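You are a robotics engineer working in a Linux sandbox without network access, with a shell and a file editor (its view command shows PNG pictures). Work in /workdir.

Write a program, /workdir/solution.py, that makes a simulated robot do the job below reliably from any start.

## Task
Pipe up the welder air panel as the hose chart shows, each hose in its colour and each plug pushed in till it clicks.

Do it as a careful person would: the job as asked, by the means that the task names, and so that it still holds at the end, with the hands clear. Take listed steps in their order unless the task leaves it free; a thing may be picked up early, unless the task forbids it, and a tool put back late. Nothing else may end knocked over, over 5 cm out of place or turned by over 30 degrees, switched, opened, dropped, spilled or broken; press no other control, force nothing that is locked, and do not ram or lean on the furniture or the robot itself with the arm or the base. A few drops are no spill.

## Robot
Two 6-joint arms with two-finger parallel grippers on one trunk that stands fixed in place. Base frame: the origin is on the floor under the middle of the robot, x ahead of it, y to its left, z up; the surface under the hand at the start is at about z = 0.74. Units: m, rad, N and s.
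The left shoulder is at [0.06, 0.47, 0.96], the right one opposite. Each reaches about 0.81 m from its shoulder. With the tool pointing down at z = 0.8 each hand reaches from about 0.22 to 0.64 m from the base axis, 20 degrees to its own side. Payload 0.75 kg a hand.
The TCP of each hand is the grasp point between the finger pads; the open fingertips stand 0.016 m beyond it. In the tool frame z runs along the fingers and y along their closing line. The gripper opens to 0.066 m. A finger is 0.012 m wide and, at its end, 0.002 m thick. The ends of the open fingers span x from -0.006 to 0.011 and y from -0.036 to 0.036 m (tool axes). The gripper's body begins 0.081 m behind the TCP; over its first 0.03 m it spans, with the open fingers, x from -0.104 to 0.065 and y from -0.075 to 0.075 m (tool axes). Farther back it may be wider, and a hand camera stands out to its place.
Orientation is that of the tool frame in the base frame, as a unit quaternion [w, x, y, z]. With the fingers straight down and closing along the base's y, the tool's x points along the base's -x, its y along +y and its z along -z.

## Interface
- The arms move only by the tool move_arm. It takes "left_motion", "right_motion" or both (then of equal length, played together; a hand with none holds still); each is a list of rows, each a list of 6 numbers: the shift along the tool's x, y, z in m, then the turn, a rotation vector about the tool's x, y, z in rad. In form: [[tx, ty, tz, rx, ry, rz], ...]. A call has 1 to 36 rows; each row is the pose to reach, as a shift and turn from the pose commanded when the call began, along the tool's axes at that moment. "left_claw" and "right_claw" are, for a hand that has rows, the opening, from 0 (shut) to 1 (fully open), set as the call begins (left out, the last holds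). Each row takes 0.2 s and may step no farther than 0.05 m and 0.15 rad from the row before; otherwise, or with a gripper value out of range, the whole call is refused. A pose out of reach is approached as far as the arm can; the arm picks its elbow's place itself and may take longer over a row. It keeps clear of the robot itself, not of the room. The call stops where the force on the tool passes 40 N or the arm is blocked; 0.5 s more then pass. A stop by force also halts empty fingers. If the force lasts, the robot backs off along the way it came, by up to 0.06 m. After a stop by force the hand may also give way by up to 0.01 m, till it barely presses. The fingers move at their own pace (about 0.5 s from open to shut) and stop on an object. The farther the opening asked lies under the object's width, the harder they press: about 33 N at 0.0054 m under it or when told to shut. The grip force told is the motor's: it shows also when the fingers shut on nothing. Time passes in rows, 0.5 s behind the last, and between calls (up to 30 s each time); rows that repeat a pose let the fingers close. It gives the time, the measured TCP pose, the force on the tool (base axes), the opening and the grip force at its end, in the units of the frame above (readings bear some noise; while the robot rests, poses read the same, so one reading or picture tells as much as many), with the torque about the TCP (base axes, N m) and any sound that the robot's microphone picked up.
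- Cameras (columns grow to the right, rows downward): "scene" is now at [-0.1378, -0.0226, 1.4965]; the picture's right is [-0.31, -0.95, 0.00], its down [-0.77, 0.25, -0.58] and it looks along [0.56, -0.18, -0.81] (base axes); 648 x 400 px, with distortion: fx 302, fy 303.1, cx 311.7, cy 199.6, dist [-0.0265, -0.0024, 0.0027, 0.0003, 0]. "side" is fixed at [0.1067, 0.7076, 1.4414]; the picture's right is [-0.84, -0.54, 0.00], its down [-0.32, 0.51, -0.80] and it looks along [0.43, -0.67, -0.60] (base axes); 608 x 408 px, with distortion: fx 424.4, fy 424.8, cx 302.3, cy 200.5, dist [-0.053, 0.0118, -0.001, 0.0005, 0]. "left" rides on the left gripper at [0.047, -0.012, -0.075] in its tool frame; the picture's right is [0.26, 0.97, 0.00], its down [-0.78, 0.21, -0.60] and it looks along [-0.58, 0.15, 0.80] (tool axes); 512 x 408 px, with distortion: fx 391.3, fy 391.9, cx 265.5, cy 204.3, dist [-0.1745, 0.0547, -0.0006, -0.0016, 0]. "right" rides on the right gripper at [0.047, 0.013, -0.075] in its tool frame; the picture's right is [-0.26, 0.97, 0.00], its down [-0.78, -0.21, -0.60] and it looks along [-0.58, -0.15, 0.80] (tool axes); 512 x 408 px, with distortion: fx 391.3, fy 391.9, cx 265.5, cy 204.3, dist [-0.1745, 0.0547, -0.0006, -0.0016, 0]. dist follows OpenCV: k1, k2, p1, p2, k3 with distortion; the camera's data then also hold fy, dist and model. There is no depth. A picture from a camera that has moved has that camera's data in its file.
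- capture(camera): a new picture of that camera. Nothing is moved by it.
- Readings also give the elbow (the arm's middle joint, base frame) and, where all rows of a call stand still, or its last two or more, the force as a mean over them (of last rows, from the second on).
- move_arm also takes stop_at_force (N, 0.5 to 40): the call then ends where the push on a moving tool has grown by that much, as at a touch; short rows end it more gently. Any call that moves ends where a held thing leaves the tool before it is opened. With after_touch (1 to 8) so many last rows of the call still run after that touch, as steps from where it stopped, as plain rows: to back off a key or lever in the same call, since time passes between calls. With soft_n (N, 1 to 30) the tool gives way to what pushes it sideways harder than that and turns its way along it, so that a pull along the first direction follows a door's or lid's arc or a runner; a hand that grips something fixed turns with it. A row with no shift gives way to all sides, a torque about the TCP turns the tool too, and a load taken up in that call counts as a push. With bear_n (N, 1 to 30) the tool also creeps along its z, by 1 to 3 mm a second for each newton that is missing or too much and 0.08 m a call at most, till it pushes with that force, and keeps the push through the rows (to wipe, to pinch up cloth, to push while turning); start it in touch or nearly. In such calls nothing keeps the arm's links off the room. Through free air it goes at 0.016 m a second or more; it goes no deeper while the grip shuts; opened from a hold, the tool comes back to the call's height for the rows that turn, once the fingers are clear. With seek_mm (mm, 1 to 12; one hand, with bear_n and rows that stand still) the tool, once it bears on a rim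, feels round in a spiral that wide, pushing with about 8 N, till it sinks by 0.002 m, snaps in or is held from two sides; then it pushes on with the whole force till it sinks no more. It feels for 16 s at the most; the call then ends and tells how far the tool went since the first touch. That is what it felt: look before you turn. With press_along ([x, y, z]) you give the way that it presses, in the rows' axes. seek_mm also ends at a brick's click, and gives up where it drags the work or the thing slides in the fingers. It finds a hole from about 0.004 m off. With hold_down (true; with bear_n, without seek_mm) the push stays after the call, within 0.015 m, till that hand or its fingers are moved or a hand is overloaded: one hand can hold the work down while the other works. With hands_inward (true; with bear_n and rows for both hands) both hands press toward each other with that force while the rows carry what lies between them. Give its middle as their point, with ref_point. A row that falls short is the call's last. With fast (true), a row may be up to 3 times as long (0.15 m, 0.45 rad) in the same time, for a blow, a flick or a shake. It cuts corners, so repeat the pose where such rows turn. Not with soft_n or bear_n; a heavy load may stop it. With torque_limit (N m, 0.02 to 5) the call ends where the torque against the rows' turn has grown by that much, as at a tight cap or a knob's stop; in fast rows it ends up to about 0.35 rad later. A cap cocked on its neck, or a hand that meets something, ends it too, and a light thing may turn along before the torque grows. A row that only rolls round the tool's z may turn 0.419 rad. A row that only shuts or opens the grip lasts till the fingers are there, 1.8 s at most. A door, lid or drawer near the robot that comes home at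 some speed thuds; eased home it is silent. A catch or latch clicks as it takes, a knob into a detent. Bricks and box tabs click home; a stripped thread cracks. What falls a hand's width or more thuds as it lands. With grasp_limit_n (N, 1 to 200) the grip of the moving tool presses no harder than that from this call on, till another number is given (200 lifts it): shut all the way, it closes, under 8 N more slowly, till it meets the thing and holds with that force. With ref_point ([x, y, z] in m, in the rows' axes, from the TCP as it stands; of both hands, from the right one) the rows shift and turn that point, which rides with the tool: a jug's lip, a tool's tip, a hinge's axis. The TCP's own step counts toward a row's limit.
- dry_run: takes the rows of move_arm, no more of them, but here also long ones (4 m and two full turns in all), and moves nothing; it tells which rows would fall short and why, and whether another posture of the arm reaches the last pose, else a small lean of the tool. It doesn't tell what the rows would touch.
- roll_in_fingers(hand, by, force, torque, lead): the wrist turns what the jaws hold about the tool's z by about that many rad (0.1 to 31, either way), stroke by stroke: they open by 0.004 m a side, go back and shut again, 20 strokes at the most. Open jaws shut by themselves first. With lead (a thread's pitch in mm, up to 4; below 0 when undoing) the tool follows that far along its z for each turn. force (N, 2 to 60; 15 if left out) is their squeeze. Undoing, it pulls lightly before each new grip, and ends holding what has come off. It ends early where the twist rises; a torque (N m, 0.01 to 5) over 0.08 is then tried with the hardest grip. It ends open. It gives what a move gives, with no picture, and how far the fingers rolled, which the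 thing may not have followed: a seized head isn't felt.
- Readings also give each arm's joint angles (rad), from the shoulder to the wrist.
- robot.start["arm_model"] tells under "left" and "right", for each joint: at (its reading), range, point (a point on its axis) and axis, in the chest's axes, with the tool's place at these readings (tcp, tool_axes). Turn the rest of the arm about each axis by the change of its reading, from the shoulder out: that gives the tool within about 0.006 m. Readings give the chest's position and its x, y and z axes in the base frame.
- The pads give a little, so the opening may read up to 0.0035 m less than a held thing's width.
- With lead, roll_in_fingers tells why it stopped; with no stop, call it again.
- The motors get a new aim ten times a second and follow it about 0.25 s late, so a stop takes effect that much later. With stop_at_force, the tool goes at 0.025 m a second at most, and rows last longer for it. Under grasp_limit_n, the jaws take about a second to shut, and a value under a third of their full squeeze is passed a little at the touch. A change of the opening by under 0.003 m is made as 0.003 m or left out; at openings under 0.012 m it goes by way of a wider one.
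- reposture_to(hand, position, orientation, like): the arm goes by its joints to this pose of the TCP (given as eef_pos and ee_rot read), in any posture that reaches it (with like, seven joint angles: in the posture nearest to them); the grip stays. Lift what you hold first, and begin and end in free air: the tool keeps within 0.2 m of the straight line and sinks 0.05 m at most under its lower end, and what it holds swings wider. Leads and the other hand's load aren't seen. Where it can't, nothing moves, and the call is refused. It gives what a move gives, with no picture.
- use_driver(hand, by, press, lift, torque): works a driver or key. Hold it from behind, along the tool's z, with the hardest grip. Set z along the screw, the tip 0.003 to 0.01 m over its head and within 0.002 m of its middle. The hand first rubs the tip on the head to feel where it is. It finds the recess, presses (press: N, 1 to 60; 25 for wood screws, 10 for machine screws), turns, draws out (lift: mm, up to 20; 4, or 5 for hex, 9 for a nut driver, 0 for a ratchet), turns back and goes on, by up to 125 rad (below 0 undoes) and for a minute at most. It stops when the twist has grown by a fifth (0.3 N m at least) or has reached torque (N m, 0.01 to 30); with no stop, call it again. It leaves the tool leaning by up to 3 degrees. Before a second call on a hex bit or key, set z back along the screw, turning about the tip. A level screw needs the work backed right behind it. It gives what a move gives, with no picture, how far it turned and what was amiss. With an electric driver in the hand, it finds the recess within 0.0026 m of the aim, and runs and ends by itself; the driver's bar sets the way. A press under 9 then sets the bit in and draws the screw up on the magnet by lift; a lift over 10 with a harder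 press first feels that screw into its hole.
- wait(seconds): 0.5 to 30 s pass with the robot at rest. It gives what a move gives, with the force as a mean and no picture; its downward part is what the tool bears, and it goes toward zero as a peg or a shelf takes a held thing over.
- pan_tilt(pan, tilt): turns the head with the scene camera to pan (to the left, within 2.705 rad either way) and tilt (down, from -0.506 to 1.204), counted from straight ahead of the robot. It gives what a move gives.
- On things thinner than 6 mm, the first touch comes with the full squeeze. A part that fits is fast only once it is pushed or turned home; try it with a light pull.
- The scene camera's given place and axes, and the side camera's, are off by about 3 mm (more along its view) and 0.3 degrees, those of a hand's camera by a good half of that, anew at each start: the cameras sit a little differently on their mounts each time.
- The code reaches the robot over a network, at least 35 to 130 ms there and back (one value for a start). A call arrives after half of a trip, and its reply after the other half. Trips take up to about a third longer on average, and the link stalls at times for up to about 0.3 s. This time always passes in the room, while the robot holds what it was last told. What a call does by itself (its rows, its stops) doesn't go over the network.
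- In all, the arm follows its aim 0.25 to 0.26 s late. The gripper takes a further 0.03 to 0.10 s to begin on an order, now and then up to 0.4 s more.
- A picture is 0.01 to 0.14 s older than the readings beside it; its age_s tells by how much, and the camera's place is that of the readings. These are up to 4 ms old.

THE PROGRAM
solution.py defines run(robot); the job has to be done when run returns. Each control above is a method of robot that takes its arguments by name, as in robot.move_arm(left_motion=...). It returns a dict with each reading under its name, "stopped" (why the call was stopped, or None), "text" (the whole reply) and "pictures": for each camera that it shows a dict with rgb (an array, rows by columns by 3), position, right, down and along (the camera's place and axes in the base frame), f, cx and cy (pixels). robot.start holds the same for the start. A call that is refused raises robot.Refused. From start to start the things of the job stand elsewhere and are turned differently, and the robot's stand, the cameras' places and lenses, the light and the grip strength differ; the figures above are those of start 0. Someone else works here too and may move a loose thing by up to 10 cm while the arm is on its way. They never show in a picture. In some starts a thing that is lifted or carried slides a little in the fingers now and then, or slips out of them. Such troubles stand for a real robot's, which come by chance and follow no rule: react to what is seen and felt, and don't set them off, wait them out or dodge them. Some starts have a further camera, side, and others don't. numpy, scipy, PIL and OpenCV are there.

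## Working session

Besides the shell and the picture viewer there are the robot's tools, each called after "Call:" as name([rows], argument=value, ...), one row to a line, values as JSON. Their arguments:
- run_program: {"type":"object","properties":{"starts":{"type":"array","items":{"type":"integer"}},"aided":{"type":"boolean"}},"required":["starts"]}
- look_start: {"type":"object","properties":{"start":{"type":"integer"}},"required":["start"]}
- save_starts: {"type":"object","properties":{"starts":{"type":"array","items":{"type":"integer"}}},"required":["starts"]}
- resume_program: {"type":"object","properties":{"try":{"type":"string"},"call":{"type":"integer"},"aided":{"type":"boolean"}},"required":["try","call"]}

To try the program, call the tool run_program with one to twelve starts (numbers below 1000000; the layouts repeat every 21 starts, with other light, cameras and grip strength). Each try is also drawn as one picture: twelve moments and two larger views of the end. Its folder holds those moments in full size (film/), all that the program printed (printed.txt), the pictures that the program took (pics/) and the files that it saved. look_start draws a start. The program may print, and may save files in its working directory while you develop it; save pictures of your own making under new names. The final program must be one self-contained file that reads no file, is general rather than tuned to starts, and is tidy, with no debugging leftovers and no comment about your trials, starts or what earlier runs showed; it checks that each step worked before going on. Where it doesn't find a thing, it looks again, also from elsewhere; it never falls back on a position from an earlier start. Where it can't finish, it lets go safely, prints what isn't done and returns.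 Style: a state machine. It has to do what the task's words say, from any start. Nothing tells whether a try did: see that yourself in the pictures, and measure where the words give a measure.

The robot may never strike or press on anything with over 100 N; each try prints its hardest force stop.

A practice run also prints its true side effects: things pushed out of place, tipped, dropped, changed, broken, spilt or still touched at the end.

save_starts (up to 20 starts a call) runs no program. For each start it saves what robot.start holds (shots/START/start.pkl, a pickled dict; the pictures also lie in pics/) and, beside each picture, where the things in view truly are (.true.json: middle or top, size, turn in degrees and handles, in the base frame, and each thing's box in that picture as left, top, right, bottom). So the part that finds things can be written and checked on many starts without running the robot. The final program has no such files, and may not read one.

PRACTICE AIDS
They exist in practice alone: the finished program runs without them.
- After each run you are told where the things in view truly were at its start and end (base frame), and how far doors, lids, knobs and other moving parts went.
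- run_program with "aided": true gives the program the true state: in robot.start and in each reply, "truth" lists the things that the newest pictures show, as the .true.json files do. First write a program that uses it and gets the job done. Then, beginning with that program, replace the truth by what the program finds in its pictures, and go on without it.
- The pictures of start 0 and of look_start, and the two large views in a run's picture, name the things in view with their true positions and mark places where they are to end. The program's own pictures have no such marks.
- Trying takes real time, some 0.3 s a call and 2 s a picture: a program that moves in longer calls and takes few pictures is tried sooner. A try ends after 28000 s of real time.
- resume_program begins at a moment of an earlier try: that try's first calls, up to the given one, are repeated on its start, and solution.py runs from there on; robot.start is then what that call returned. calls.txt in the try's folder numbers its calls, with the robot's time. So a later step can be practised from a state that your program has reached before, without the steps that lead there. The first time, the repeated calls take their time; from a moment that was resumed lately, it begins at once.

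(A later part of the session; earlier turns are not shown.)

```bash
cd /workdir && cp -r src src_017 && ls runs/017_start54 && cat dev/tail.py && cat dev/tr.py
```

```text
calls.txt
film
film.png
log.pkl
pics
printed.txt
solution.py
trace.txt
views.pkl


# ---- development recorder ----
import pickle as _pk, time as _tm, traceback as _tb
_inner_run = run
_LIMIT = LIMIT_PLACEHOLDER
_REC = None
def _n(v, k=1000, d=1): return '[' + ' '.join('%.*f' % (d, k * x) for x in np.ravel(v)) + ']'
def _show(p): return '%s %s yaw %.0f pitch %.0f s %.2f' % (p.colour, _n(p.seam), np.degrees(np.arctan2(p.axis[1], p.axis[0])), np.degrees(np.arcsin(p.axis[2])), p.score)
class _Rec:
    def __init__(s, robot):
        s._r = robot; s.start = robot.start; s.Refused = robot.Refused; s.log = []; s.clock = 0; s.views = {}; s.truth = []; s.job = None; s.f = None
        s._add('start', {}, robot.start)
    def _add(s, name, kw, r):
        d = {k: v for k, v in r.items() if k != 'pictures'}
        d['pictures'] = {c: {k: (v if k != 'rgb' else cv2.imencode('.png', v)[1].tobytes()) for k, v in p.items()} for c, p in r.get('pictures', {}).items()}
        s.log.append((name, kw, d)); s.clock = r.get('clock', s.clock)
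        if name == 'capture': s.truth = [t for t in r.get('truth', []) if 'plug' in t['name']]
    def __getattr__(s, name):
        f = getattr(s._r, name)
        def g(**kw):
            r = f(**kw); s._add(name, kw, r)
            ex = [l for l in r['text'].split(chr(10)) if not l.startswith(('clock', 'left_', 'right_', 'chest', 'head', 'taken', 'stops so far')) and 'allow a turn' not in l]
            if ex or name != 'move_arm' and kw.get('camera') not in HANDS: print('    #%d' % (len(s.log) - 1), name, kw.get('camera', ''), ' | '.join(ex))
            return r
        return g
def _true(p):
    T = [t for t in _REC.truth if np.linalg.norm(np.array(t['centre']) - p.seam) < 0.02]
    if not T: return ''
    t = min(T, key=lambda t: np.linalg.norm(np.array(t['centre']) - p.seam)); a = heading(np.radians(t['yaw'] + 90), np.radians(90 - t['tilt']))
    return ' TRUE d%s yaw %.0f pitch %.0f' % (_n(p.seam - np.array(t['centre']) + 0.001 * a), (t['yaw'] + 270) % 360 - 180, 90 - t['tilt'])
def _wrap(cls, name, after=None, before=None):
    f = getattr(cls, name)
    def g(self, *a, **k):
        if before:
            r = before(self, *a, **k)
            if r is not None: return r
        r = f(self, *a, **k)
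        if after: after(self, r, *a, **k)
        return r
    setattr(cls, name, g)
def _state(name):
    def b(j):
        _REC.job = j
        if name == 'choose' and (_LIMIT < 16 and sum(e.seated for e in j.ends) >= _LIMIT or _REC.clock > 85 * _LIMIT + 60): return State.FINISH
        p = j.plan
        print('%s %s t=%.0f #%d' % (name.upper(), '%s%d' % (j.end.colour, j.end.port) if name != 'choose' and j.end else '', _REC.clock, len(_REC.log) - 1), ('%s b%d tilt %.2f roll %.2f skew %.1f open %.0f cost %.1f at %s%s' % (p.arm.hand[0], p.branch, p.tilt, p.roll, p.skew, p.opening * 1000, p.cost, _loc(j.end.plug), (' leash %.0f' % (p.leash * 1000) if p.leash else '') + ('' if j.step is None else ' land %s over %d' % (_loc(j.step.landing), j.step.port is not None and (j.step.landing.seam - j.step.goal.seam)[1] * (j.end.partner.port - j.end.port) > 0)))) if name == 'grasp' else 'roll %.2f' % j.roll if name == 'align' else '')
    _wrap(Job, name, before=b)
def _loc(p): return '%s/%.0f/%.0f s%.2f' % (_n(_REC.job.panel.local(p.seam) + [0, 0, PORT_HEIGHT], d=0), np.degrees(np.arctan2(p.axis[1], p.axis[0])), np.degrees(np.arcsin(p.axis[2])), p.score)
for _s in State:
    if _s is not State.DONE: _state(_s.name.lower())
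def _moved(a, r, goals, **k):
    g = goals[-1]
    print('    move', a.hand[0], _n(g[:3, 3], d=0), 'err', _n((a.tool - g)[:3, 3]), 'F', _n(a.force, 1, 0), 'gap %.1f' % (a.gap * 1000), 'q', _n(a.joints, 1, 2))
_wrap(Arm, 'move', _moved)
def _gave(a, r, force, point): _REC.f = np.linalg.norm(force)
_wrap(Arm, 'give', _gave)
def _slid(a, r, goal, lead, pulse=False):
    if a.held is None: return print('    feel err', _n((a.tool - goal)[:3, 3]), 'z %.1f' % (1000 * a.tool[2, 3]), 'F', _n(a.force, 1, 0))
    print('    push tip', _n(_REC.job.tip_error()), 'F', _n(a.force, 1), 'gap %.1f' % (a.gap * 1000), 'f %s' % ('%.0f' % _REC.f if _REC.f is not None else '-')); _REC.f = None
_wrap(Arm, 'slide', _slid)
def _looked(a, v, hidden=()):
    j = _REC.job; i = len(_REC.log) - 1
    _REC.views[i] = dict(frame=v.frame, tool=v.tool, gap=a.gap, hand=a.hand, panel=a.calibration.state[:4].copy(), state=a.calibration.state.copy(), held=a.held and (a.held.colour, a.held.seam, a.held.axis, a.held.score), seated=[(e.colour, e.port) for e in j.ends if e.seated], end=j.end and (j.end.colour, j.end.port))
    print('  #%d look rings %s' % (i, [int(r) for r in v.rings]), '' if a.held is None else 'held %s pitch %.1f yaw %.1f s %.2f tip %s%s' % (_n(a.held.at(GRIP_STATION) - GRIP), np.degrees(np.arctan2(a.held.axis[2], -a.held.axis[0]) - j.plan.tilt), np.degrees(a.held.axis[1]), a.held.score, _n(j.tip_error()), _true(a.held.moved(v.tool))))
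_wrap(Arm, 'look', _looked)
def _noted(j, r, view, colours=None):
    for e in j.ends:
        if e.__dict__.pop('_new', 0): print('      %s%d' % ('*' if e is j.end else ' ', e.port), e.colour, _loc(e.plug), 'SEATED' if e.seated else '', _true(e.plug))
_wrap(Job, 'note', _noted)
_wrap(End, 'see', lambda e, r, p: setattr(e, '_new', 1))
_wrap(Job, 'set_down', lambda j, r: print('    laid', _loc(j.end.plug)))
_wrap(Arm, 'grip', lambda a, r, o: print('    grip gap %.1f' % (a.gap * 1000), 'force', _REC.log[-1][2].get(a.hand + '_gripper_force')))
_fip = find_in_port
def find_in_port(view, colour, panel, port):
    p = _fip(view, colour, panel, port)
    print('      NOTE port %d %s' % (port, colour), 'none' if p is None else 'depth %.1f s%.2f' % (1000 * (panel.depth(p, port) - SEATED_DEPTH), p.score))
    return p
EXTRA_PLACEHOLDER
def run(robot):
    import sys
    global _REC
    _REC = rec = _Rec(robot); t = _tm.time(); out = sys.stdout; sys.stdout = open('trace.txt', 'w'); np.set_printoptions(suppress=True, linewidth=200); err = ''
    try:
        _inner_run(rec)
        rec.capture(camera='scene')
    except Exception:
        print(_tb.format_exc()); err = _tb.format_exc()[-300:]
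    finally:
        _pk.dump(rec.log, open('log.pkl', 'wb')); _pk.dump(rec.views, open('views.pkl', 'wb')); sys.stdout.close(); sys.stdout = out
        print('NOT' if not all(e.seated for e in rec.job.ends) else 'ALL', 'seated', sum(e.seated for e in rec.job.ends), 'setbacks', sum(e.setbacks for e in rec.job.ends), 'clock %.0f real %.0f' % (rec.clock, _tm.time() - t), err)
import sys,re
# compact trace: tr.py RUN [from_t to_t] ; env V=1 for push details
import os
V=int(os.environ.get('V',0))
run=sys.argv[1]; lo,hi=(float(sys.argv[2]),float(sys.argv[3])) if len(sys.argv)>3 else (0,1e9)
t=0; out=['']; push=[]; last=''; heard=''
def flush():
    global push,heard
    if not push: return
    if V: out.append('   '+' '.join('%s(%s,%s)f%s/%d'%p for p in push)+heard)
    else:
        g=[p for p in push if p[3]=='-']; q=[p for p in push if p[3]!='-']
        if q: out[-1]+=' {%s,%s>%s f%s/%d%s}'%(*(g[-1][1:3] if g else '??'),q[-1][0],q[-1][3],max(p[4] for p in q),heard)
    push=[]; heard=''
for l in open('/workdir/runs/%s/trace.txt'%run):
    l=l.rstrip(); m=re.search(r' t=(\d+) #',l)
    if m: t=int(m.group(1))
    if not lo<=t<=hi: continue
    s=l.strip()
    if s.startswith('push tip'):
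        m=re.match(r'push tip \[(\S+) (\S+) (\S+)\] F \[(\S+) .* f (\S+)',s); push.append((m.group(1),m.group(2),m.group(3),m.group(5),-float(m.group(4)))); continue
    if 'move_arm' in s and push: heard+=(' '+s.split('heard:')[1].split('|')[0].strip()[:12] if 'heard' in s else '')+(' STOP' if 'stopped' in s else ''); continue
    if s.startswith(('RELEASE','ALIGN','RECOVER','PULL','SET_DOWN')) or re.match(r'[a-z_]+, ',s): flush()
    if s.startswith('GRASP'): out.append(s[6:200].replace('tilt ','').replace('roll ','r').replace('skew ','k').replace('open ','o').replace('cost ','c'))
    elif s.startswith('NOTE'): out[-1]+=' ['+s[10:].replace('depth ','')+']'
    elif s.startswith(('SET_DOWN','Traceback','File','INSPECT','Not done: no')) or 'Error' in s: out.append(' '+s[:140])
    elif re.match(r'[a-z_]+, ',s): out.append(' !t=%d #%s '%(t,last)+s[:120].replace('plug for port ','#'))
    elif s.startswith('grip gap') and 'force 0.' not in s: out[-1]+=' g'+s.split()[2]
    elif s.startswith('#') and 'look' in s:
        last=s.split()[0][1:]
        if 'held' in s and V: out.append('   '+s.replace('look rings ','')[:150])
    elif s.startswith('*') and V: out.append('   '+s[:130])
    elif 'move_arm' in s: out[-1]+=' <'+s.replace('move_arm','')[:150]+'>'
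res=[]
for l in out:
    l=re.sub(r' land (\[.*?\])/(\S+?)/\S+ s0.00 over (\d+)',r' >\1o\3',l); l=re.sub(r'<#(\d+)\s+stopped in row (\d+).*?(\d+ N|>|$)>?',r'<#\1 stop r\2>',l)
    l=re.sub(r'( \[\d+ \w+ none\])+',' [none]',l); l=re.sub(r': stopped in row.*','',l); l=re.sub(r', \w+ #\d+:',':',l); l=l.replace(' r0.00','').replace(' k0.0','').replace(' o27','').replace(' b1','').replace(' snap','!')
    l=re.sub(r' ?\(the readings[^>]*>?','',l); l=l[:24] if 'INSPECT' in l else l
    key=re.sub(r'[\d.]+','',l)
    if res and key==res[-1][0] and not re.match(r'\w',l): res[-1][2]+=1
    else: res.append([key,l[:200],1])
print('\n'.join(l+(' x%d'%n if n>1 else '') for _,l,n in res))
```

```bash
cd /workdir && for s in 54 55 56 57 58 59 60 61 62 63 64 65; do echo "== $s"; cat runs/017_start$s/printed.txt | cut -c1-160 | tail -25; done
```

```text
== 54
NOT seated 14 setbacks 19 clock 1429 real 4729 
== 55
ALL seated 16 setbacks 9 clock 1181 real 4050 
== 56
ALL seated 16 setbacks 12 clock 1092 real 3980 
== 57
ALL seated 16 setbacks 3 clock 1006 real 3566 
== 58
ALL seated 16 setbacks 4 clock 917 real 3230 
== 59
ALL seated 16 setbacks 18 clock 1316 real 4686 
== 60
ALL seated 16 setbacks 8 clock 1103 real 4025 
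== 61
ALL seated 16 setbacks 9 clock 1130 real 4002 
== 62
ALL seated 16 setbacks 4 clock 947 real 3881 
== 63
ALL seated 16 setbacks 18 clock 1270 real 5007 
== 64
ALL seated 16 setbacks 1 clock 864 real 3111 
== 65
ALL seated 16 setbacks 14 clock 1226 real 4398 
```

```bash
cd /workdir/dev && for s in 54 63; do echo "== $s"; python3 tr.py 017_start$s | sed 's/\]o0/]/; s/ \[[0-9]* [a-z]* [-0-9.]* s[0-9.]*\]//g' | cut -c1-170; done
```

```text
== 54

red12 t=50 #22 r 0.00 c0.0 at [-79 -123 7]/-26/1 s0.99 leash 97 >[-140 -488 8] g4.5
blue0 t=98 #44 l 0.00 c0.0 at [-192 259 7]/17/1 s0.98 leash 97 >[-140 488 8] g4.5
yellow4 t=129 #62 l 0.00 c0.0 at [-54 183 7]/-20/-0 s0.95 leash 97 >[-140 248 8] g4.7
black6 t=164 #81 r 0.00 c0.0 at [-139 -65 7]/23/2 s0.93 leash 97 >[-140 152 8] g4.5
blue13 t=197 #99 r 0.00 c0.0 at [-47 -277 7]/4/-0 s0.94 leash 97 >[-140 -328 8] g4.5
green10 t=229 #117 r 0.55 c0.3 at [-65 -26 7]/2/1 s0.95 >[-48 -17 8] g14.5 {-0.3,-0.1>17.9 f41/14! STOP}
green8 t=262 #148 r 0.65 r-0.12 k-0.2 o32 c5.0 at [-23 -7 7]/32/1 s0.99 g14.7 {1.8,0.5>15.9 f24/12!}
black6 t=301 #179 r 0.55 o21 c7.2 at [-141 120 8]/15/2 s0.66 >[-28 133 8] g14.7 {0.8,0.9>18.0 f41/18! STOP}
black5 t=344 #212 l 0.65 r-0.06 c1.0 at [-56 211 7]/41/1 s0.75 g14.5 {-0.5,-1.0>15.4 f41/13}
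black5 t=380 #243 l 0.65 r-0.24 c0.9 at [-14 117 49]/-1/-0 s0.71 g14.5 {?,?>17.0 f37/5!}
yellow4 t=402 #259 l 0.55 c0.0 at [-136 210 7]/-4/0 s0.97 >[-32 251 8]o1 g14.5 {-1.0,-0.3>15.7 f32/17!}
yellow7 t=442 #293 l 0.75 k-0.2 o32 c9.7 at [-80 284 8]/44/1 s0.92 g14.5 {0.2,-1.1>14.6 f41/14 STOP!}
red2 t=484 #327 l 0.65 r0.06 c0.5 at [-79 341 7]/1/0 s0.96 >[-48 355 8] g14.7 {0.1,-0.4>18.0 f41/14! STOP}
red1 t=521 #360 l 0.55 c0.2 at [-66 375 6]/40/2 s1.00 g14.7 {-0.1,-0.9>14.8 f41/14}
red1 t=556 #392 l 0.65 r0.24 c0.6 at [-13 309 50]/0/-1 s0.84 g14.5 <#400   heard:!> {?,?>16.1 f27/12}
blue0 t=577 #407 l 0.55 r0.06 o21 c4.8 at [-137 502 8]/15/1 s0.99 >[-63 471 8]o1 g14.5 {0.3,0.0>15.0 f24/13!}
blue3 t=610 #435 l 0.55 c0.0 at [-119 511 7]/62/2 s1.00 g14.5 {-1.9,0.4>16.1 f24/12!}
yellow11 t=650 #465 r 0.55 r-0.06 c1.1 at [-144 -230 8]/-5/0 s0.95 >[-32 -251 8]o1 g14.5 {0.5,1.0>17.3 f32/12!}
yellow9 t=686 #496 r 0.55 c0.0 at [-129 -257 7]/-61/-0 s0.92 g14.5 {-1.4,-0.7>2.9 f6/15}
 !t=707 #522 align: the plug sits badly in the fingers
 SET_DOWN yellow9 t=710 #522 [none]
yellow9 t=728 #529 r 0.55 r0.06 c0.3 at [-89 -305 8]/-67/-5 s0.92 g14.5 {0.3,0.0>17.2 f41/14! STOP}
red12 t=793 #579 r 0.00 c0.8 at [-185 -285 8]/79/-0 s0.56 leash 91 >[-140 -448 8] g4.5
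blue13 t=825 #596 r 0.55 c1.1 at [-264 -135 7]/111/2 s0.96 >[-28 -315 8] g15.0 {-0.1,-0.2>15.9 f41/16}
blue13 t=864 #627 r 0.55 r-0.24 c1.3 at [-12 -255 50]/-0/-0 s0.83 g14.5 <#635   heard:!> {?,?>16.1 f27/11}
 !t=875 #658 find: the plug was not found x5
blue14 t=1064 #752 r b-1 0.85 r-0.12 o21 c6.4 at [-30 -266 8]/53/4 s0.55 g0.0
 !t=1064 #752 grasp: the fingers closed to 0.0 mm
 !t=1075 #782 find: the plug was not found x7
red15 t=1318 #906 r 0.55 o21 c6.4 at [-163 -413 7]/64/2 s1.00 >[-28 -421 8]o1 g14.5 {-0.6,0.3>16.2 f32/13!}
red12 t=1356 #938 r b-1 0.85 c3.8 at [-53 -434 6]/-15/1 s0.89 g14.7
 !t=1363 #948 carry: the plug sits badly in the fingers
 SET_DOWN red12 t=1367 #948
red12 t=1401 #965 r 0.00 c37.8 at [-26 -342 8]/-83/0 s0.69 leash 151 g2.7
 SET_DOWN red12 t=1409 #973 <#974   heard: pop>
== 63

red1 t=40 #21 l 0.00 c0.1 at [-137 341 7]/21/1 s1.00 leash 97 >[-140 488 8] g4.8
black5 t=74 #40 l 0.25 c1.8 at [-56 -24 7]/3/1 s0.90 leash 121 >[-140 328 8] g5.2
 !t=82 #40 relay: the pose is out of reach
 SET_DOWN black5 t=88 #50
black6 t=125 #68 l 0.25 o17 c6.5 at [-99 -6 7]/6/0 s0.82 leash 37 >[-140 328 8] g4.4
yellow9 t=160 #87 r 0.00 c0.0 at [-44 -235 8]/0/0 s0.96 leash 97 >[-141 -72 8] g4.4
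blue13 t=192 #105 r 0.55 c0.5 at [-117 -347 7]/-14/0 s0.91 >[-48 -355 8] g14.4 {0.7,0.4>16.5 f24/15!}
blue14 t=223 #133 r 0.55 c0.3 at [-116 -398 8]/-58/-0 s0.85 g14.4 {-0.1,-0.2>16.5 f32/18!}
red12 t=260 #163 r 0.55 c0.0 at [-122 -188 7]/-11/0 s0.95 >[-32 -133 8]o1 g14.8 {0.8,-0.6>15.9 f24/16!}
red15 t=293 #192 r 0.35 c1.9 at [-121 -72 7]/50/1 s0.98 g14.8 {-0.2,-0.7>16.0 f24/16!}
yellow11 t=330 #220 r 0.55 c0.1 at [-114 -137 8]/9/1 s0.99 >[-48 -71 8] g14.8 {0.2,-0.6>15.1 f24/17!}
yellow9 t=381 #260 r 0.65 r-0.06 o21 c3.0 at [-168 -311 10]/-65/-9 s0.87
 !t=381 #260 grasp: the fingers were held up
yellow9 t=404 #271 r 0.35 r0.06 o21 c7.0 at [-167 -316 9]/-76/-5 s0.96 g14.4
 !t=411 #278 carry: the plug sits badly in the fingers
 SET_DOWN yellow9 t=415 #278
yellow9 t=433 #285 r 0.55 r0.06 o21 c5.8 at [-104 -66 9]/76/-8 s0.98 g14.8 {0.6,-0.1>15.3 f41/18 STOP}
yellow9 t=470 #316 r 0.65 r0.24 c0.4 at [-18 -63 51]/1/-1 s0.82 g14.4 <#324   heard:! | stopped in row 3 (right hand): the force on the tool passed its limit at 40 N {?,?
green8 t=499 #334 l 0.65 c2.1 at [-54 65 7]/7/2 s0.97 >[-55 89 8]o1 g14.8 {-0.5,0.3>16.9 f41/20 STOP STOP!}
green10 t=547 #370 l 0.00 c8.2 at [-28 105 8]/34/2 s1.01 leash 145 g4.4
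 SET_DOWN green10 t=554 #378
 !t=573 #389 approach: the plug is not where it was
green10 t=591 #395 l 0.25 c1.1 at [-25 104 7]/35/1 s1.01 leash 85 g4.4
 SET_DOWN green10 t=599 #403
green10 t=624 #414 l 0.25 o17 c2.3 at [-26 83 8]/22/0 s0.84 leash 49 g4.4
 SET_DOWN green10 t=632 #423
 !t=646 #432 approach: the plug is not where it was
green10 t=664 #438 l 0.65 r-0.06 k-0.2 o32 c18.6 at [-25 86 7]/22/1 s0.96 g14.8
 SET_DOWN green10 t=672 #446
green10 t=699 #457 r 0.65 r-0.06 k0.2 o32 c9.7 at [-39 75 7]/22/1 s0.92 g14.8 {0.7,-0.6>18.5 f32/16!}
yellow7 t=744 #488 l 0.65 c0.5 at [-158 103 8]/28/1 s0.96 >[-48 121 8] g14.8 {0.6,-0.5>17.5 f32/16! STOP}
yellow4 t=780 #518 l 0.65 r-0.06 c0.8 at [-33 99 8]/21/1 s0.95 g14.8 {0.5,-0.1>17.5 f32/13!}
black5 t=818 #550 l 0.55 r0.12 k0.2 o32 c2.9 at [-145 363 7]/-3/1 s0.86 >[-71 247 8]o1 g14.8 {1.0,-0.0>16.6 f24/14!}
black6 t=866 #583 l 0.25 c3.9 at [-40 184 7]/54/1 s0.72 leash 109 g5.2
 SET_DOWN black6 t=875 #592 <#596 stop r3>
 !t=884 #583 find: the move was stopped
black6 t=899 #604 l 0.25 c2.4 at [-44 180 7]/42/1 s0.69 leash 109 g4.4
 SET_DOWN black6 t=909 #613 <#614 stop r12>
black6 t=936 #625 l 0.00 c2.9 at [-45 173 7]/46/1 s0.84 leash 115 g4.1
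 SET_DOWN black6 t=945 #633 <#637 stop r2>
 !t=953 #625 find: the move was stopped
black6 t=969 #644 l 0.50 o17 c4.7 at [-42 158 8]/33/-1 s0.84 leash 79 g4.1
 SET_DOWN black6 t=978 #653
black6 t=1019 #671 l 0.45 r0.06 c54.1 at [-74 89 8]/-64/-1 s0.81
 !t=1019 #671 grasp: the fingers were held up
black6 t=1042 #682 l 0.65 r0.12 k0.6 o36 c37.4 at [-63 83 9]/-40/-15 s0.74 g14.4 {-0.5,0.1>16.1 f32/16!}
blue0 t=1079 #714 l 0.55 o21 c7.3 at [-173 234 7]/21/2 s1.00 >[-48 251 8] g14.8 {-0.6,0.2>15.2 f41/16}
blue0 t=1116 #745 l 0.55 r0.24 c1.4 at [-12 352 50]/1/-0 s0.87 g14.4 <#753   heard:!> {?,?>16.1 f27/7}
blue3 t=1136 #760 l 0.65 r-0.06 c1.1 at [-113 197 7]/-62/-0 s0.91 g15.2 {-0.9,0.4>17.1 f32/16!}
red1 t=1179 #793 l b-1 0.65 r0.12 o21 c7.7 at [-128 506 7]/22/1 s0.99 >[-71 439 8]o1 g14.8 {0.3,0.7>15.7 f32/15!}
red2 t=1217 #822 l 0.55 c0.3 at [-127 487 7]/72/1 s0.97 g14.8 {-0.7,-0.6>16.8 f32/15! STOP}
 INSPECT  t=1245 #849 [2
```

View /workdir/runs/017_start54/film.png

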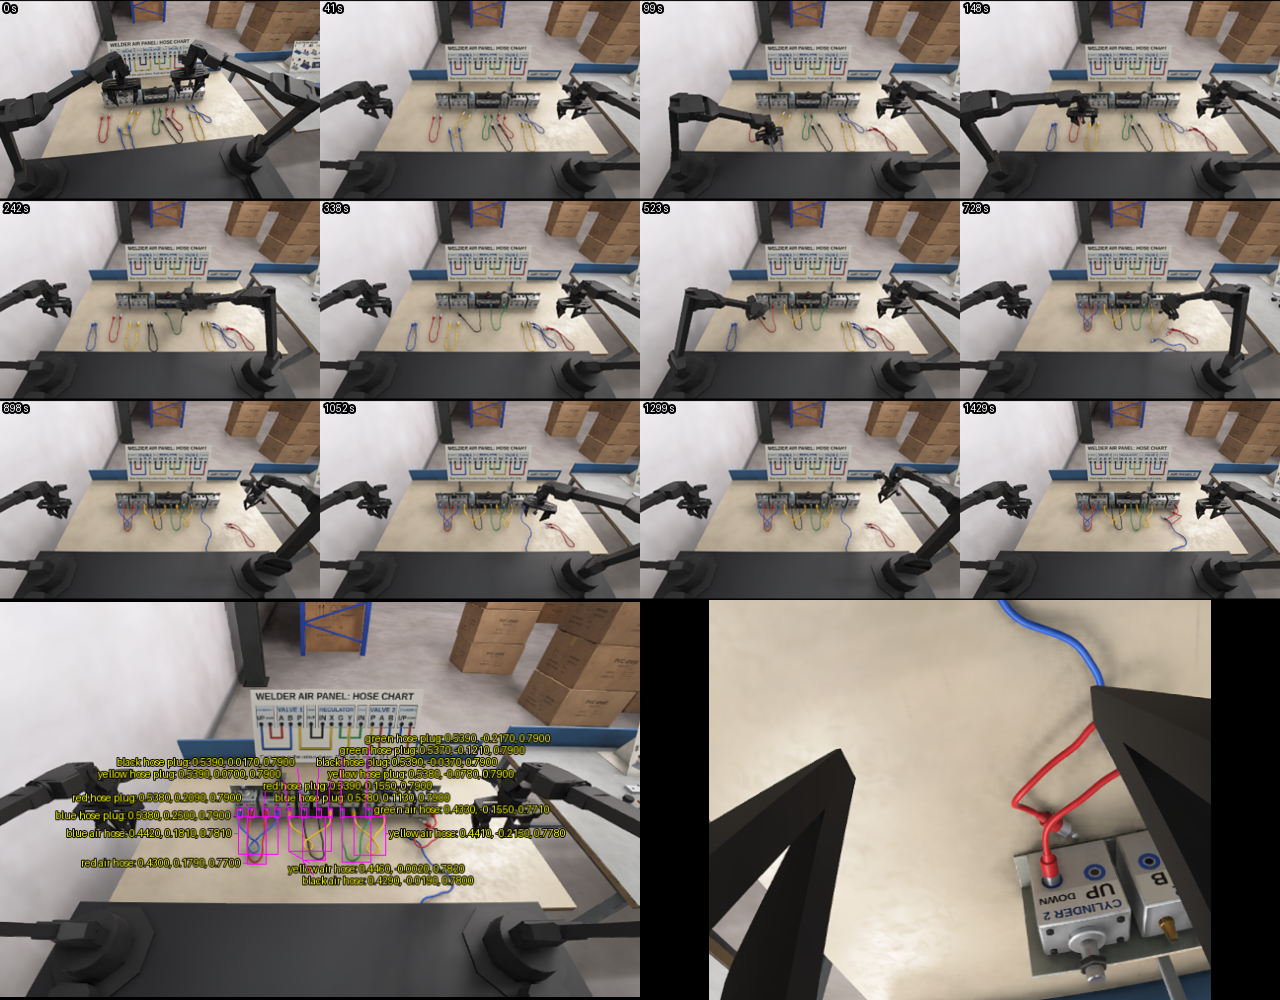

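```bash
cd /workdir/dev && for s in 55 56 59 65; do echo "== $s"; python3 tr.py 017_start$s | sed 's/\]o0/]/; s/ \[[0-9]* [a-z]* [-0-9.]* s[0-9.]*\]//g' | cut -c1-150; done
```

```text
== 55

blue3 t=46 #23 l 0.00 c0.0 at [-61 276 7]/-8/0 s0.97 leash 97 >[-140 488 8] g4.6
yellow4 t=80 #42 l 0.00 c0.0 at [-91 173 8]/3/1 s0.97 leash 97 >[-140 288 8] g4.4
black6 t=116 #61 r 0.00 c0.0 at [-47 -77 7]/-4/1 s0.94 leash 97 >[-140 152 8] g4.6
red15 t=149 #80 r 0.00 c0.0 at [-42 -164 8]/5/0 s0.99 leash 97 >[-140 -488 8] g4.4
yellow9 t=183 #100 r b-1 0.75 c3.1 at [-125 -215 8]/18/1 s0.91 >[-71 -193 8] g14.6 {0.0,-0.4>14.7 f24/14!}
yellow11 t=221 #130 r 0.55 c0.3 at [-105 -209 7]/-56/-0 s0.98 g14.6 {-0.2,-0.6>16.4 f32/14!}
green8 t=260 #160 r 0.55 c0.0 at [-149 37 7]/9/1 s0.98 >[-40 69 8]o1 <#168 stop r1> g14.6 {1.1,0.2>16.7 f32/16!}
green10 t=296 #190 r 0.45 c0.7 at [-97 110 7]/54/1 s1.01 g14.6 {-0.4,-0.3>16.7 f32/16!}
blue13 t=335 #220 r 0.55 r0.06 c1.9 at [-113 -334 7]/31/1 s0.98 >[-40 -345 8] g15.0 {-0.0,0.2>15.5 f24/15!}
blue14 t=375 #251 r b-1 0.85 k0.2 o32 c5.5 at [-34 -384 8]/-29/1 s0.86 g15.0 {-0.9,0.5>14.1 f24/14!}
black6 t=410 #279 r 0.65 o21 c3.2 at [-132 117 7]/17/3 s0.69 >[-28 133 8] g15.0 {0.4,-0.2>14.9 f32/15!}
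black5 t=453 #312 r 0.65 r0.12 k0.2 o32 c8.0 at [-48 -12 7]/-55/-0 s0.69 g14.6
 !t=463 #323 carry: the plug sits badly in the fingers
 SET_DOWN black5 t=466 #323
black5 t=529 #347 r 0.50 k0.4 o22 c28.4 at [-22 102 8]/55/-2 s0.62 leash 91 g0.0
 !t=529 #347 grasp: the fingers closed to 0.0 mm
black5 t=558 #365 r 0.25 o17 c7.8 at [-35 93 8]/29/-34 s0.94 leash 145 g4.4
 SET_DOWN black5 t=566 #373
black5 t=597 #387 r 0.50 k0.4 o22 c12.6 at [-33 92 8]/58/-18 s0.73 leash 79 g0.0
 !t=597 #387 grasp: the fingers closed to 0.0 mm
 !t=620 #405 approach: the plug is not where it was
black5 t=637 #411 r 0.00 c5.4 at [-53 96 7]/31/-1 s0.82 leash 151 g4.9
 SET_DOWN black5 t=646 #419
black5 t=675 #430 l 0.85 k-0.6 o42 c30.5 at [-54 97 7]/35/-0 s0.77
 !t=675 #430 grasp: the fingers were held up
black5 t=703 #443 r 0.75 r-0.12 k-0.4 o37 c33.6 at [-55 106 9]/54/-13 s0.84 g14.6 {0.8,-0.6>16.2 f41/15}
black5 t=749 #476 l 0.65 r-0.24 c0.8 at [-13 117 49]/0/-0 s0.71 g14.5 {-0.0,1.0>2.8 f6/17} {-0.5,-0.3>17.8 f37/12!}
yellow4 t=794 #514 l 0.55 r0.06 o21 c4.9 at [-135 295 8]/12/1 s1.00 >[-48 271 7]o1 g15.0 {-0.0,-0.3>16.0 f32/17!}
yellow7 t=834 #545 l 0.75 r-0.06 c8.8 at [-106 310 8]/58/1 s0.95 g14.6 {-1.7,1.2>11.8 f41/16}
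yellow7 t=882 #578 r 0.55 c0.0 at [-16 22 50]/-2/-0 s0.86 g14.6 <#586 stop r4> {?,?>18.2 f48/5 STOP!}
red2 t=913 #597 l 0.65 c0.2 at [-88 362 5]/5/2 s0.98 >[-56 365 8] g14.6 {-0.4,-0.0>18.1 f41/15!}
red1 t=952 #627 l 0.55 c0.1 at [-70 377 6]/43/1 s0.99 g14.8 {-0.1,0.5>18.2 f41/13!}
blue0 t=995 #659 l 0.55 r0.06 o21 c6.3 at [-136 502 7]/14/0 s0.97 >[-63 471 8]o1 g14.6 {0.2,0.3>18.4 f41/14!}
blue3 t=1035 #689 l 0.55 r-0.06 c0.3 at [-90 482 6]/51/1 s0.99 g15.0 {0.3,-0.2>16.9 f41/15!}
red15 t=1086 #726 r b-1 0.75 r-0.06 o21 c9.9 at [-133 -499 8]/-9/2 s0.81 >[-56 -461 7]o1 g14.6 {0.5,0.8>14.7 f24/13!}
red12 t=1123 #753 r 0.55 c0.9 at [-105 -514 8]/-59/-0 s0.95 g15.0 {-0.2,-0.2>16.6 f32/14!}
 INSPECT  t=1153 #779 [n
== 56

red12 t=45 #22 r 0.00 c0.6 at [-48 -103 7]/-3/-0 s1.00 leash 67 >[-140 -448 8] g4.5
blue3 t=86 #45 l 0.00 c0.0 at [-101 281 8]/-4/0 s0.99 leash 91 >[-140 488 8] g4.5
green10 t=124 #65 r 0.25 c1.9 at [-57 94 7]/-3/1 s1.00 leash 67 >[-140 -128 8] g4.8
red2 t=159 #84 l 0.55 c0.0 at [-71 379 8]/27/2 s0.99 >[-55 365 8] g14.7 {0.6,0.2>17.0 f32/14!}
red1 t=192 #114 l 0.55 c0.0 at [-92 395 6]/50/2 s1.00 g14.7 {0.2,-0.5>16.4 f32/15!}
yellow7 t=235 #147 r 0.45 r0.06 c1.1 at [-213 65 9]/-53/-0 s0.99 >[-47 121 8] g14.5 {0.3,0.6>17.4 f41/16!}
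yellow4 t=273 #179 r 0.75 r-0.12 c7.7 at [-26 84 8]/12/-0 s0.92 g14.7 {0.3,0.3>13.8 f41/16 STOP}
yellow4 t=318 #214 l 0.65 r-0.24 c0.4 at [-15 171 50]/1/1 s0.85 g14.6 <#222   heard:!> {?,?>15.3 f27/10}
blue0 t=339 #229 l 0.55 r0.06 o21 c7.3 at [-134 494 7]/12/0 s0.94 >[-55 461 8]o1 g14.4 {0.0,-0.1>16.4 f32/13!}
blue3 t=374 #258 l 0.65 r-0.06 c1.8 at [-29 433 7]/16/1 s0.96 g14.9 {0.3,-0.4>16.5 f32/15!}
green10 t=421 #292 r 0.00 c0.0 at [-141 -156 7]/-10/0 s0.98 leash 97 >[-140 -128 8] g4.5
black6 t=451 #310 r 0.55 c0.3 at [-143 -40 7]/-5/1 s0.78 >[-55 -47 8]o1 g14.7 {0.1,-0.4>18.5 f32/13!}
black5 t=487 #339 r 0.65 r0.06 c2.1 at [-66 -77 8]/-44/0 s0.74 g14.4 {0.6,0.5>14.1 f41/13 STOP}
black5 t=532 #374 l 0.65 r-0.24 c1.2 at [-14 117 49]/0/-0 s0.73 g14.4 {?,?>16.6 f37/2!}
green8 t=558 #391 r 0.55 o21 c4.8 at [-133 -138 7]/-13/1 s0.97 >[-48 -121 8] g14.7 {0.6,-0.4>17.7 f41/11!}
green10 t=595 #421 r 0.55 r0.06 c0.4 at [-74 -141 8]/-44/-0 s0.98 g14.5 {0.6,0.2>17.7 f32/15!}
blue14 t=639 #455 r 0.00 c0.5 at [-145 -387 7]/10/1 s0.98 leash 85 >[-140 -488 8] g4.8
yellow11 t=671 #474 r 0.65 r0.06 k0.2 o32 c2.6 at [-70 -216 7]/30/1 s0.99 >[-32 -251 8]o1 g14.8 {-0.9,-0.3>16.7 f41/13!}
yellow9 t=709 #504 r 0.65 r-0.06 c2.6 at [-26 -267 8]/-7/0 s0.96 g14.8 {-1.2,-0.5>15.4 f24/13!}
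 !t=746 #537 approach: there is no room for the fingers x4
red15 t=796 #561 r 0.00 c0.2 at [-151 -378 8]/-47/1 s0.99 leash 103 >[-140 -408 9] g4.8
red12 t=826 #579 r 0.55 r0.12 k0.2 o32 c3.3 at [-146 -349 7]/13/1 s0.97 >[-71 -343 9] g15.0 {-0.1,-0.4>15.8 f24/14!}
 !t=855 #608 approach: the plug is not where it was x5
red15 t=942 #652 r b-1 0.85 r0.12 c6.4 at [-26 -332 7]/-22/1 s0.92 g14.8 {0.3,-0.5>15.1 f41/14}
red15 t=980 #685 r 0.55 r0.48 c3.8 at [-13 -351 50]/-1/-1 s0.88 g14.6 <#693   heard:!> {?,?>16.4 f27/8}
blue14 t=1001 #702 r b-1 0.85 c5.3 at [-133 -496 8]/-14/-0 s0.87 >[-71 -439 9]o1 g14.7 {1.0,0.2>15.6 f41/13!}
blue13 t=1041 #735 r 0.55 c1.3 at [-90 -435 8]/-50/-0 s0.96 g14.7 {-0.4,-0.6>16.4 f24/13!}
 INSPECT  t=1066 #759 [n
== 59

blue3 t=40 #21 l 0.00 c0.0 at [-71 274 8]/26/2 s1.02 leash 97 >[-140 488 8] g4.6
black5 t=76 #40 l 0.25 c1.5 at [-151 -20 7]/-19/0 s0.91 leash 121 >[-140 248 8] g5.0
red15 t=112 #60 r 0.00 c0.0 at [-75 -102 7]/-25/1 s0.93 leash 97 >[-140 -48 8] g4.8
red15 t=142 #79 r 0.00 c0.1 at [-147 -28 7]/46/2 s0.84 leash 109 >[-140 -88 8] g4.6
yellow9 t=174 #97 r 0.00 c0.0 at [-117 -214 7]/-1/0 s0.97 leash 97 >[-140 -32 8] g4.8
blue13 t=206 #115 r 0.55 r0.06 c1.4 at [-87 -344 7]/30/1 s0.98 >[-48 -355 8] g14.7 {0.1,-0.2>15.7 f32/16!}
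 !t=239 #146 approach: the plug is not where it was
blue14 t=257 #152 r 0.75 r-0.12 k0.2 o32 c6.7 at [-33 -379 8]/-27/-1 s0.93 g14.7 {-0.1,-0.4>15.5 f41/15}
blue14 t=291 #183 r 0.35 c2.5 at [-12 -309 49]/1/-1 s0.86 g14.7 <#190 stop r6>
 !t=297 #183 align: the move was stopped
blue14 t=307 #197 r 0.35 c2.7 at [-14 -309 49]/-0/2 s0.81 g14.7 <#205   heard:!> {?,?>15.6 f27/13}
red12 t=331 #212 r 0.35 r0.06 c2.4 at [-97 -51 7]/53/2 s0.99 >[-71 -83 8]o1 g14.9 {0.9,-0.4>15.5 f24/13!}
red15 t=384 #250 r 0.55 c2.8 at [-176 13 10]/112/11 s0.84 g14.9 {-0.6,-1.0>13.8 f41/23} [none]
red15 t=441 #288 r 0.00 c1.0 at [-73 -321 8]/-15/-16 s0.81 leash 79 g0.2
 !t=441 #288 grasp: the fingers closed to 0.2 mm [none]
 !t=467 #307 approach: the plug is not where it was [none]
red15 t=486 #313 r 0.00 c5.3 at [-82 -317 8]/-16/-27 s0.75 leash 151 g4.4
 SET_DOWN red15 t=492 #319 [none]
red15 t=523 #336 r 0.00 c0.4 at [-115 -324 9]/-54/1 s0.93 leash 67 g2.1
 SET_DOWN red15 t=532 #345 [none]
red15 t=550 #352 r 0.35 r0.06 o21 c6.0 at [-143 -341 7]/-54/-2 s0.97 g14.9 {-0.4,0.3>16.8 f27/17!}
 !t=629 #401 approach: there is no room for the fingers
yellow9 t=645 #404 r 0.00 k-0.4 o22 c9.3 at [-104 -417 8]/-124/-2 s0.64 leash 37 >[-140 -32 8] g0.0
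 !t=645 #404 grasp: the fingers closed to 0.0 mm
 !t=669 #419 approach: there is no room for the fingers
 !t=676 #423 approach: the plug is not where it was
 !t=688 #423 approach: there is no room for the fingers x3
yellow9 t=719 #431 r 0.50 k0.4 o22 c11.5 at [-108 -413 7]/-101/-13 s0.83 leash 109 >[-140 -32 8]
 !t=719 #431 grasp: the fingers were held up
yellow11 t=744 #442 r 0.00 k0.4 o22 c3.7 at [-133 -391 9]/-136/-8 s0.95 leash 115 >[-140 -8 8]
 !t=744 #442 grasp: the fingers closed to 0.0 mm
yellow9 t=772 #455 r 0.25 k0.4 o22 c7.1 at [-126 -417 8]/-98/-3 s0.64 leash 121 >[-140 -32 8] g5.0
yellow11 t=806 #472 r 0.55 c0.3 at [-124 -91 8]/-12/0 s0.98 >[-48 -71 8] g14.7 {0.8,0.2>17.0 f32/15!}
yellow9 t=843 #502 r 0.65 r-0.12 c1.6 at [-26 -107 7]/9/1 s0.97 g14.7 {0.6,-0.1>15.8 f32/14!}
green8 t=880 #533 r 0.65 r-0.06 c0.4 at [-34 81 7]/21/1 s0.93 >[-55 89 8]o1 g14.7 {-0.2,-0.4>17.0 f32/13!}
green10 t=917 #564 r 0.45 c0.6 at [-79 115 6]/47/2 s1.00 g14.7 {0.2,-0.6>16.6 f41/15!}
yellow7 t=958 #596 r 0.55 r0.06 c0.4 at [-152 131 7]/-6/0 s0.98 >[-55 131 8] g14.9 {0.4,-0.6>16.8 f32/20!}
yellow4 t=1003 #630 l 0.55 r-0.12 k-0.2 o32 c3.4 at [-116 169 7]/62/1 s0.95 g14.9 {-0.4,0.3>16.4 f32/15!}
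black5 t=1041 #660 l 0.65 r0.06 o21 c5.4 at [-138 257 7]/12/1 s0.64 >[-56 227 8]o1 g14.5 {-1.2,0.8>17.0 f32/16!}
black6 t=1080 #689 l 0.65 r-0.12 c5.4 at [-51 257 7]/39/1 s0.81 g14.9 {-0.2,0.4>16.2 f41/12 STOP STOP}
black6 t=1127 #725 r 0.55 r0.24 c0.7 at [-16 64 51]/-1/-1 s0.60 g14.7 <#733   heard:!> {?,?>15.2 f27/8}
red2 t=1153 #741 l 0.65 r0.06 c0.6 at [-99 319 7]/-6/1 s0.98 >[-40 345 8] g14.9 {0.3,-0.2>16.0 f24/14!}
red1 t=1188 #770 l 0.55 c0.1 at [-69 375 6]/42/1 s1.01 g14.7 {1.0,0.6>15.5 f24/15!}
blue0 t=1224 #799 l 0.55 r-0.06 c0.5 at [-163 422 9]/-64/6 s0.93 >[-48 451 8]o1 g14.5 {0.8,0.2>15.4 f24/19!}
blue3 t=1262 #828 l 0.55 c0.0 at [-126 429 8]/80/-6 s0.96 g14.9 {1.5,-0.1>16.9 f32/18!}
 INSPECT  t=1291 #853 [1
== 65

blue0 t=43 #21 l 0.00 c0.0 at [-60 254 7]/10/1 s0.97 leash 97 >[-140 488 8] g4.6
red12 t=77 #40 r 0.00 c0.9 at [-140 -173 6]/13/1 s0.98 leash 67 >[-140 -448 8] g4.7
green10 t=109 #58 r 0.00 c0.6 at [-38 -37 7]/1/1 s0.97 leash 67 >[-140 -128 8] g4.4
red2 t=144 #78 l 0.55 c0.0 at [-67 315 7]/11/1 s1.01 >[-40 345 8] g14.7 {0.6,-0.5>16.3 f32/14!}
red1 t=177 #108 l 0.65 r-0.06 c1.0 at [-55 362 6]/33/1 s1.00 g14.8 {-0.9,-0.3>17.2 f32/13!}
yellow7 t=220 #140 r 0.55 c0.0 at [-120 139 8]/18/1 s1.00 >[-55 131 8] g14.7 {-0.1,0.7>16.8 f41/16 STOP!}
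yellow4 t=266 #174 l 0.55 r-0.06 k-0.2 o32 c2.4 at [-103 168 7]/56/1 s0.99 g15.0 {0.9,0.2>15.7 f32/17!}
blue0 t=305 #205 l 0.55 r0.06 c1.5 at [-131 498 6]/15/1 s0.99 >[-63 471 8]o1 g14.8 {-0.6,0.1>16.5 f41/15!}
blue3 t=343 #235 l 0.55 c0.0 at [-122 527 6]/66/1 s1.01 g14.7 {-1.0,0.4>17.0 f41/17!}
black6 t=396 #271 r 0.65 c0.4 at [-135 -42 7]/-27/0 s0.76 >[-55 -47 8]o1 g14.7 {0.5,-0.3>15.7 f32/16!}
black5 t=446 #306 r 0.00 c0.0 at [-162 -93 8]/-63/0 s0.66 leash 61 g4.4
 SET_DOWN black5 t=454 #314
black5 t=468 #321 r 0.65 r0.06 c2.5 at [-79 -81 8]/-49/-8 s0.78 g15.0 {0.3,-0.5>15.4 f32/15!}
green8 t=508 #353 r 0.65 r-0.12 c1.8 at [-133 -10 7]/27/1 s0.94 >[-48 -121 8] g15.0 {0.1,-0.2>16.4 f32/14!}
green10 t=545 #384 r 0.65 r0.06 c1.0 at [-23 -88 7]/-9/1 s0.95 g14.7 {-0.7,-0.4>17.7 f41/14!}
yellow11 t=582 #414 r 0.55 r-0.12 c2.1 at [-124 -219 8]/3/1 s0.99 >[-40 -261 8]o1 g15.0 {0.3,-0.1>15.7 f24/15!}
yellow9 t=617 #444 r 0.55 c0.0 at [-83 -288 7]/-47/-0 s0.99 g14.7 {0.1,0.0>15.2 f32/16!}
 !t=654 #475 approach: there is no room for the fingers
blue14 t=664 #479 r 0.00 c0.2 at [-105 -413 7]/-4/0 s0.97 leash 97 >[-140 -288 8] g4.6
blue13 t=695 #498 r 0.55 r-0.06 o21 c8.3 at [-138 -301 8]/-13/-0 s0.85 >[-28 -325 8] g14.7 {0.2,0.1>16.2 f32/16!}
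blue14 t=731 #527 r 0.65 c4.4 at [-44 -360 8]/-25/0 s0.95 g14.8 {0.5,0.1>16.0 f41/14!}
 !t=764 #561 approach: the plug is not where it was
red15 t=788 #570 r b-1 0.75 c5.2 at [-116 -366 8]/8/1 s0.91 >[-40 -441 8]o1 g14.7 {-0.9,0.5>16.1 f41/16}
red15 t=825 #601 r 0.35 c3.0 at [-13 -351 49]/1/0 s0.86 g14.6 <#608 stop r5>
 !t=831 #601 align: the move was stopped
red12 t=842 #615 r 0.00 c0.0 at [-24 -458 7]/-22/-0 s0.98 leash 97 >[-140 -488 8] g4.6 [none]
red15 t=873 #635 r 0.35 c3.2 at [-14 -352 49]/2/0 s0.83 g14.8 {?,?>16.3 f37/13!}
red12 t=895 #651 r 0.55 r0.06 c1.0 at [-122 -369 7]/50/1 s0.98 g14.7
 !t=910 #666 align: the plug sits badly in the fingers
 SET_DOWN red12 t=914 #666 g24.6
red12 t=937 #673 r 0.55 r0.06 c3.5 at [-167 -422 8]/146/-0 s0.76 g7.4
 !t=937 #673 grasp: the fingers closed to 7.4 mm
 !t=963 #694 approach: the plug is not where it was
red12 t=1002 #700 r 0.25 r-0.06 c5.6 at [-137 -334 8]/48/-14 s0.77 g15.0
 SET_DOWN red12 t=1011 #709
 !t=1031 #720 approach: there is no room for the fingers
red12 t=1048 #726 r 0.25 r0.12 o21 c22.4 at [-138 -324 9]/53/-11 s0.80 g0.0
 !t=1048 #726 grasp: the fingers closed to 0.0 mm
red12 t=1081 #743 r 0.25 c1.2 at [-158 -322 20]/81/0 s0.84 leash 43 g5.5
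 SET_DOWN red12 t=1087 #749
red12 t=1118 #760 r 0.50 c8.6 at [-150 -400 8]/94/-16 s0.88 leash 55 g0.0
 !t=1118 #760 grasp: the fingers closed to 0.0 mm
red12 t=1140 #775 r 0.25 r-0.06 c5.3 at [-150 -395 7]/89/-14 s0.71 g14.6 {0.2,-0.3>13.7 f41/19 STOP STOP} [none]
red12 t=1182 #810 r 0.45 c1.3 at [-16 -213 50]/1/-0 s0.71 g15.0 {?,?>18.2 f48/6!}
 INSPECT  t=1197 #823 [n
```

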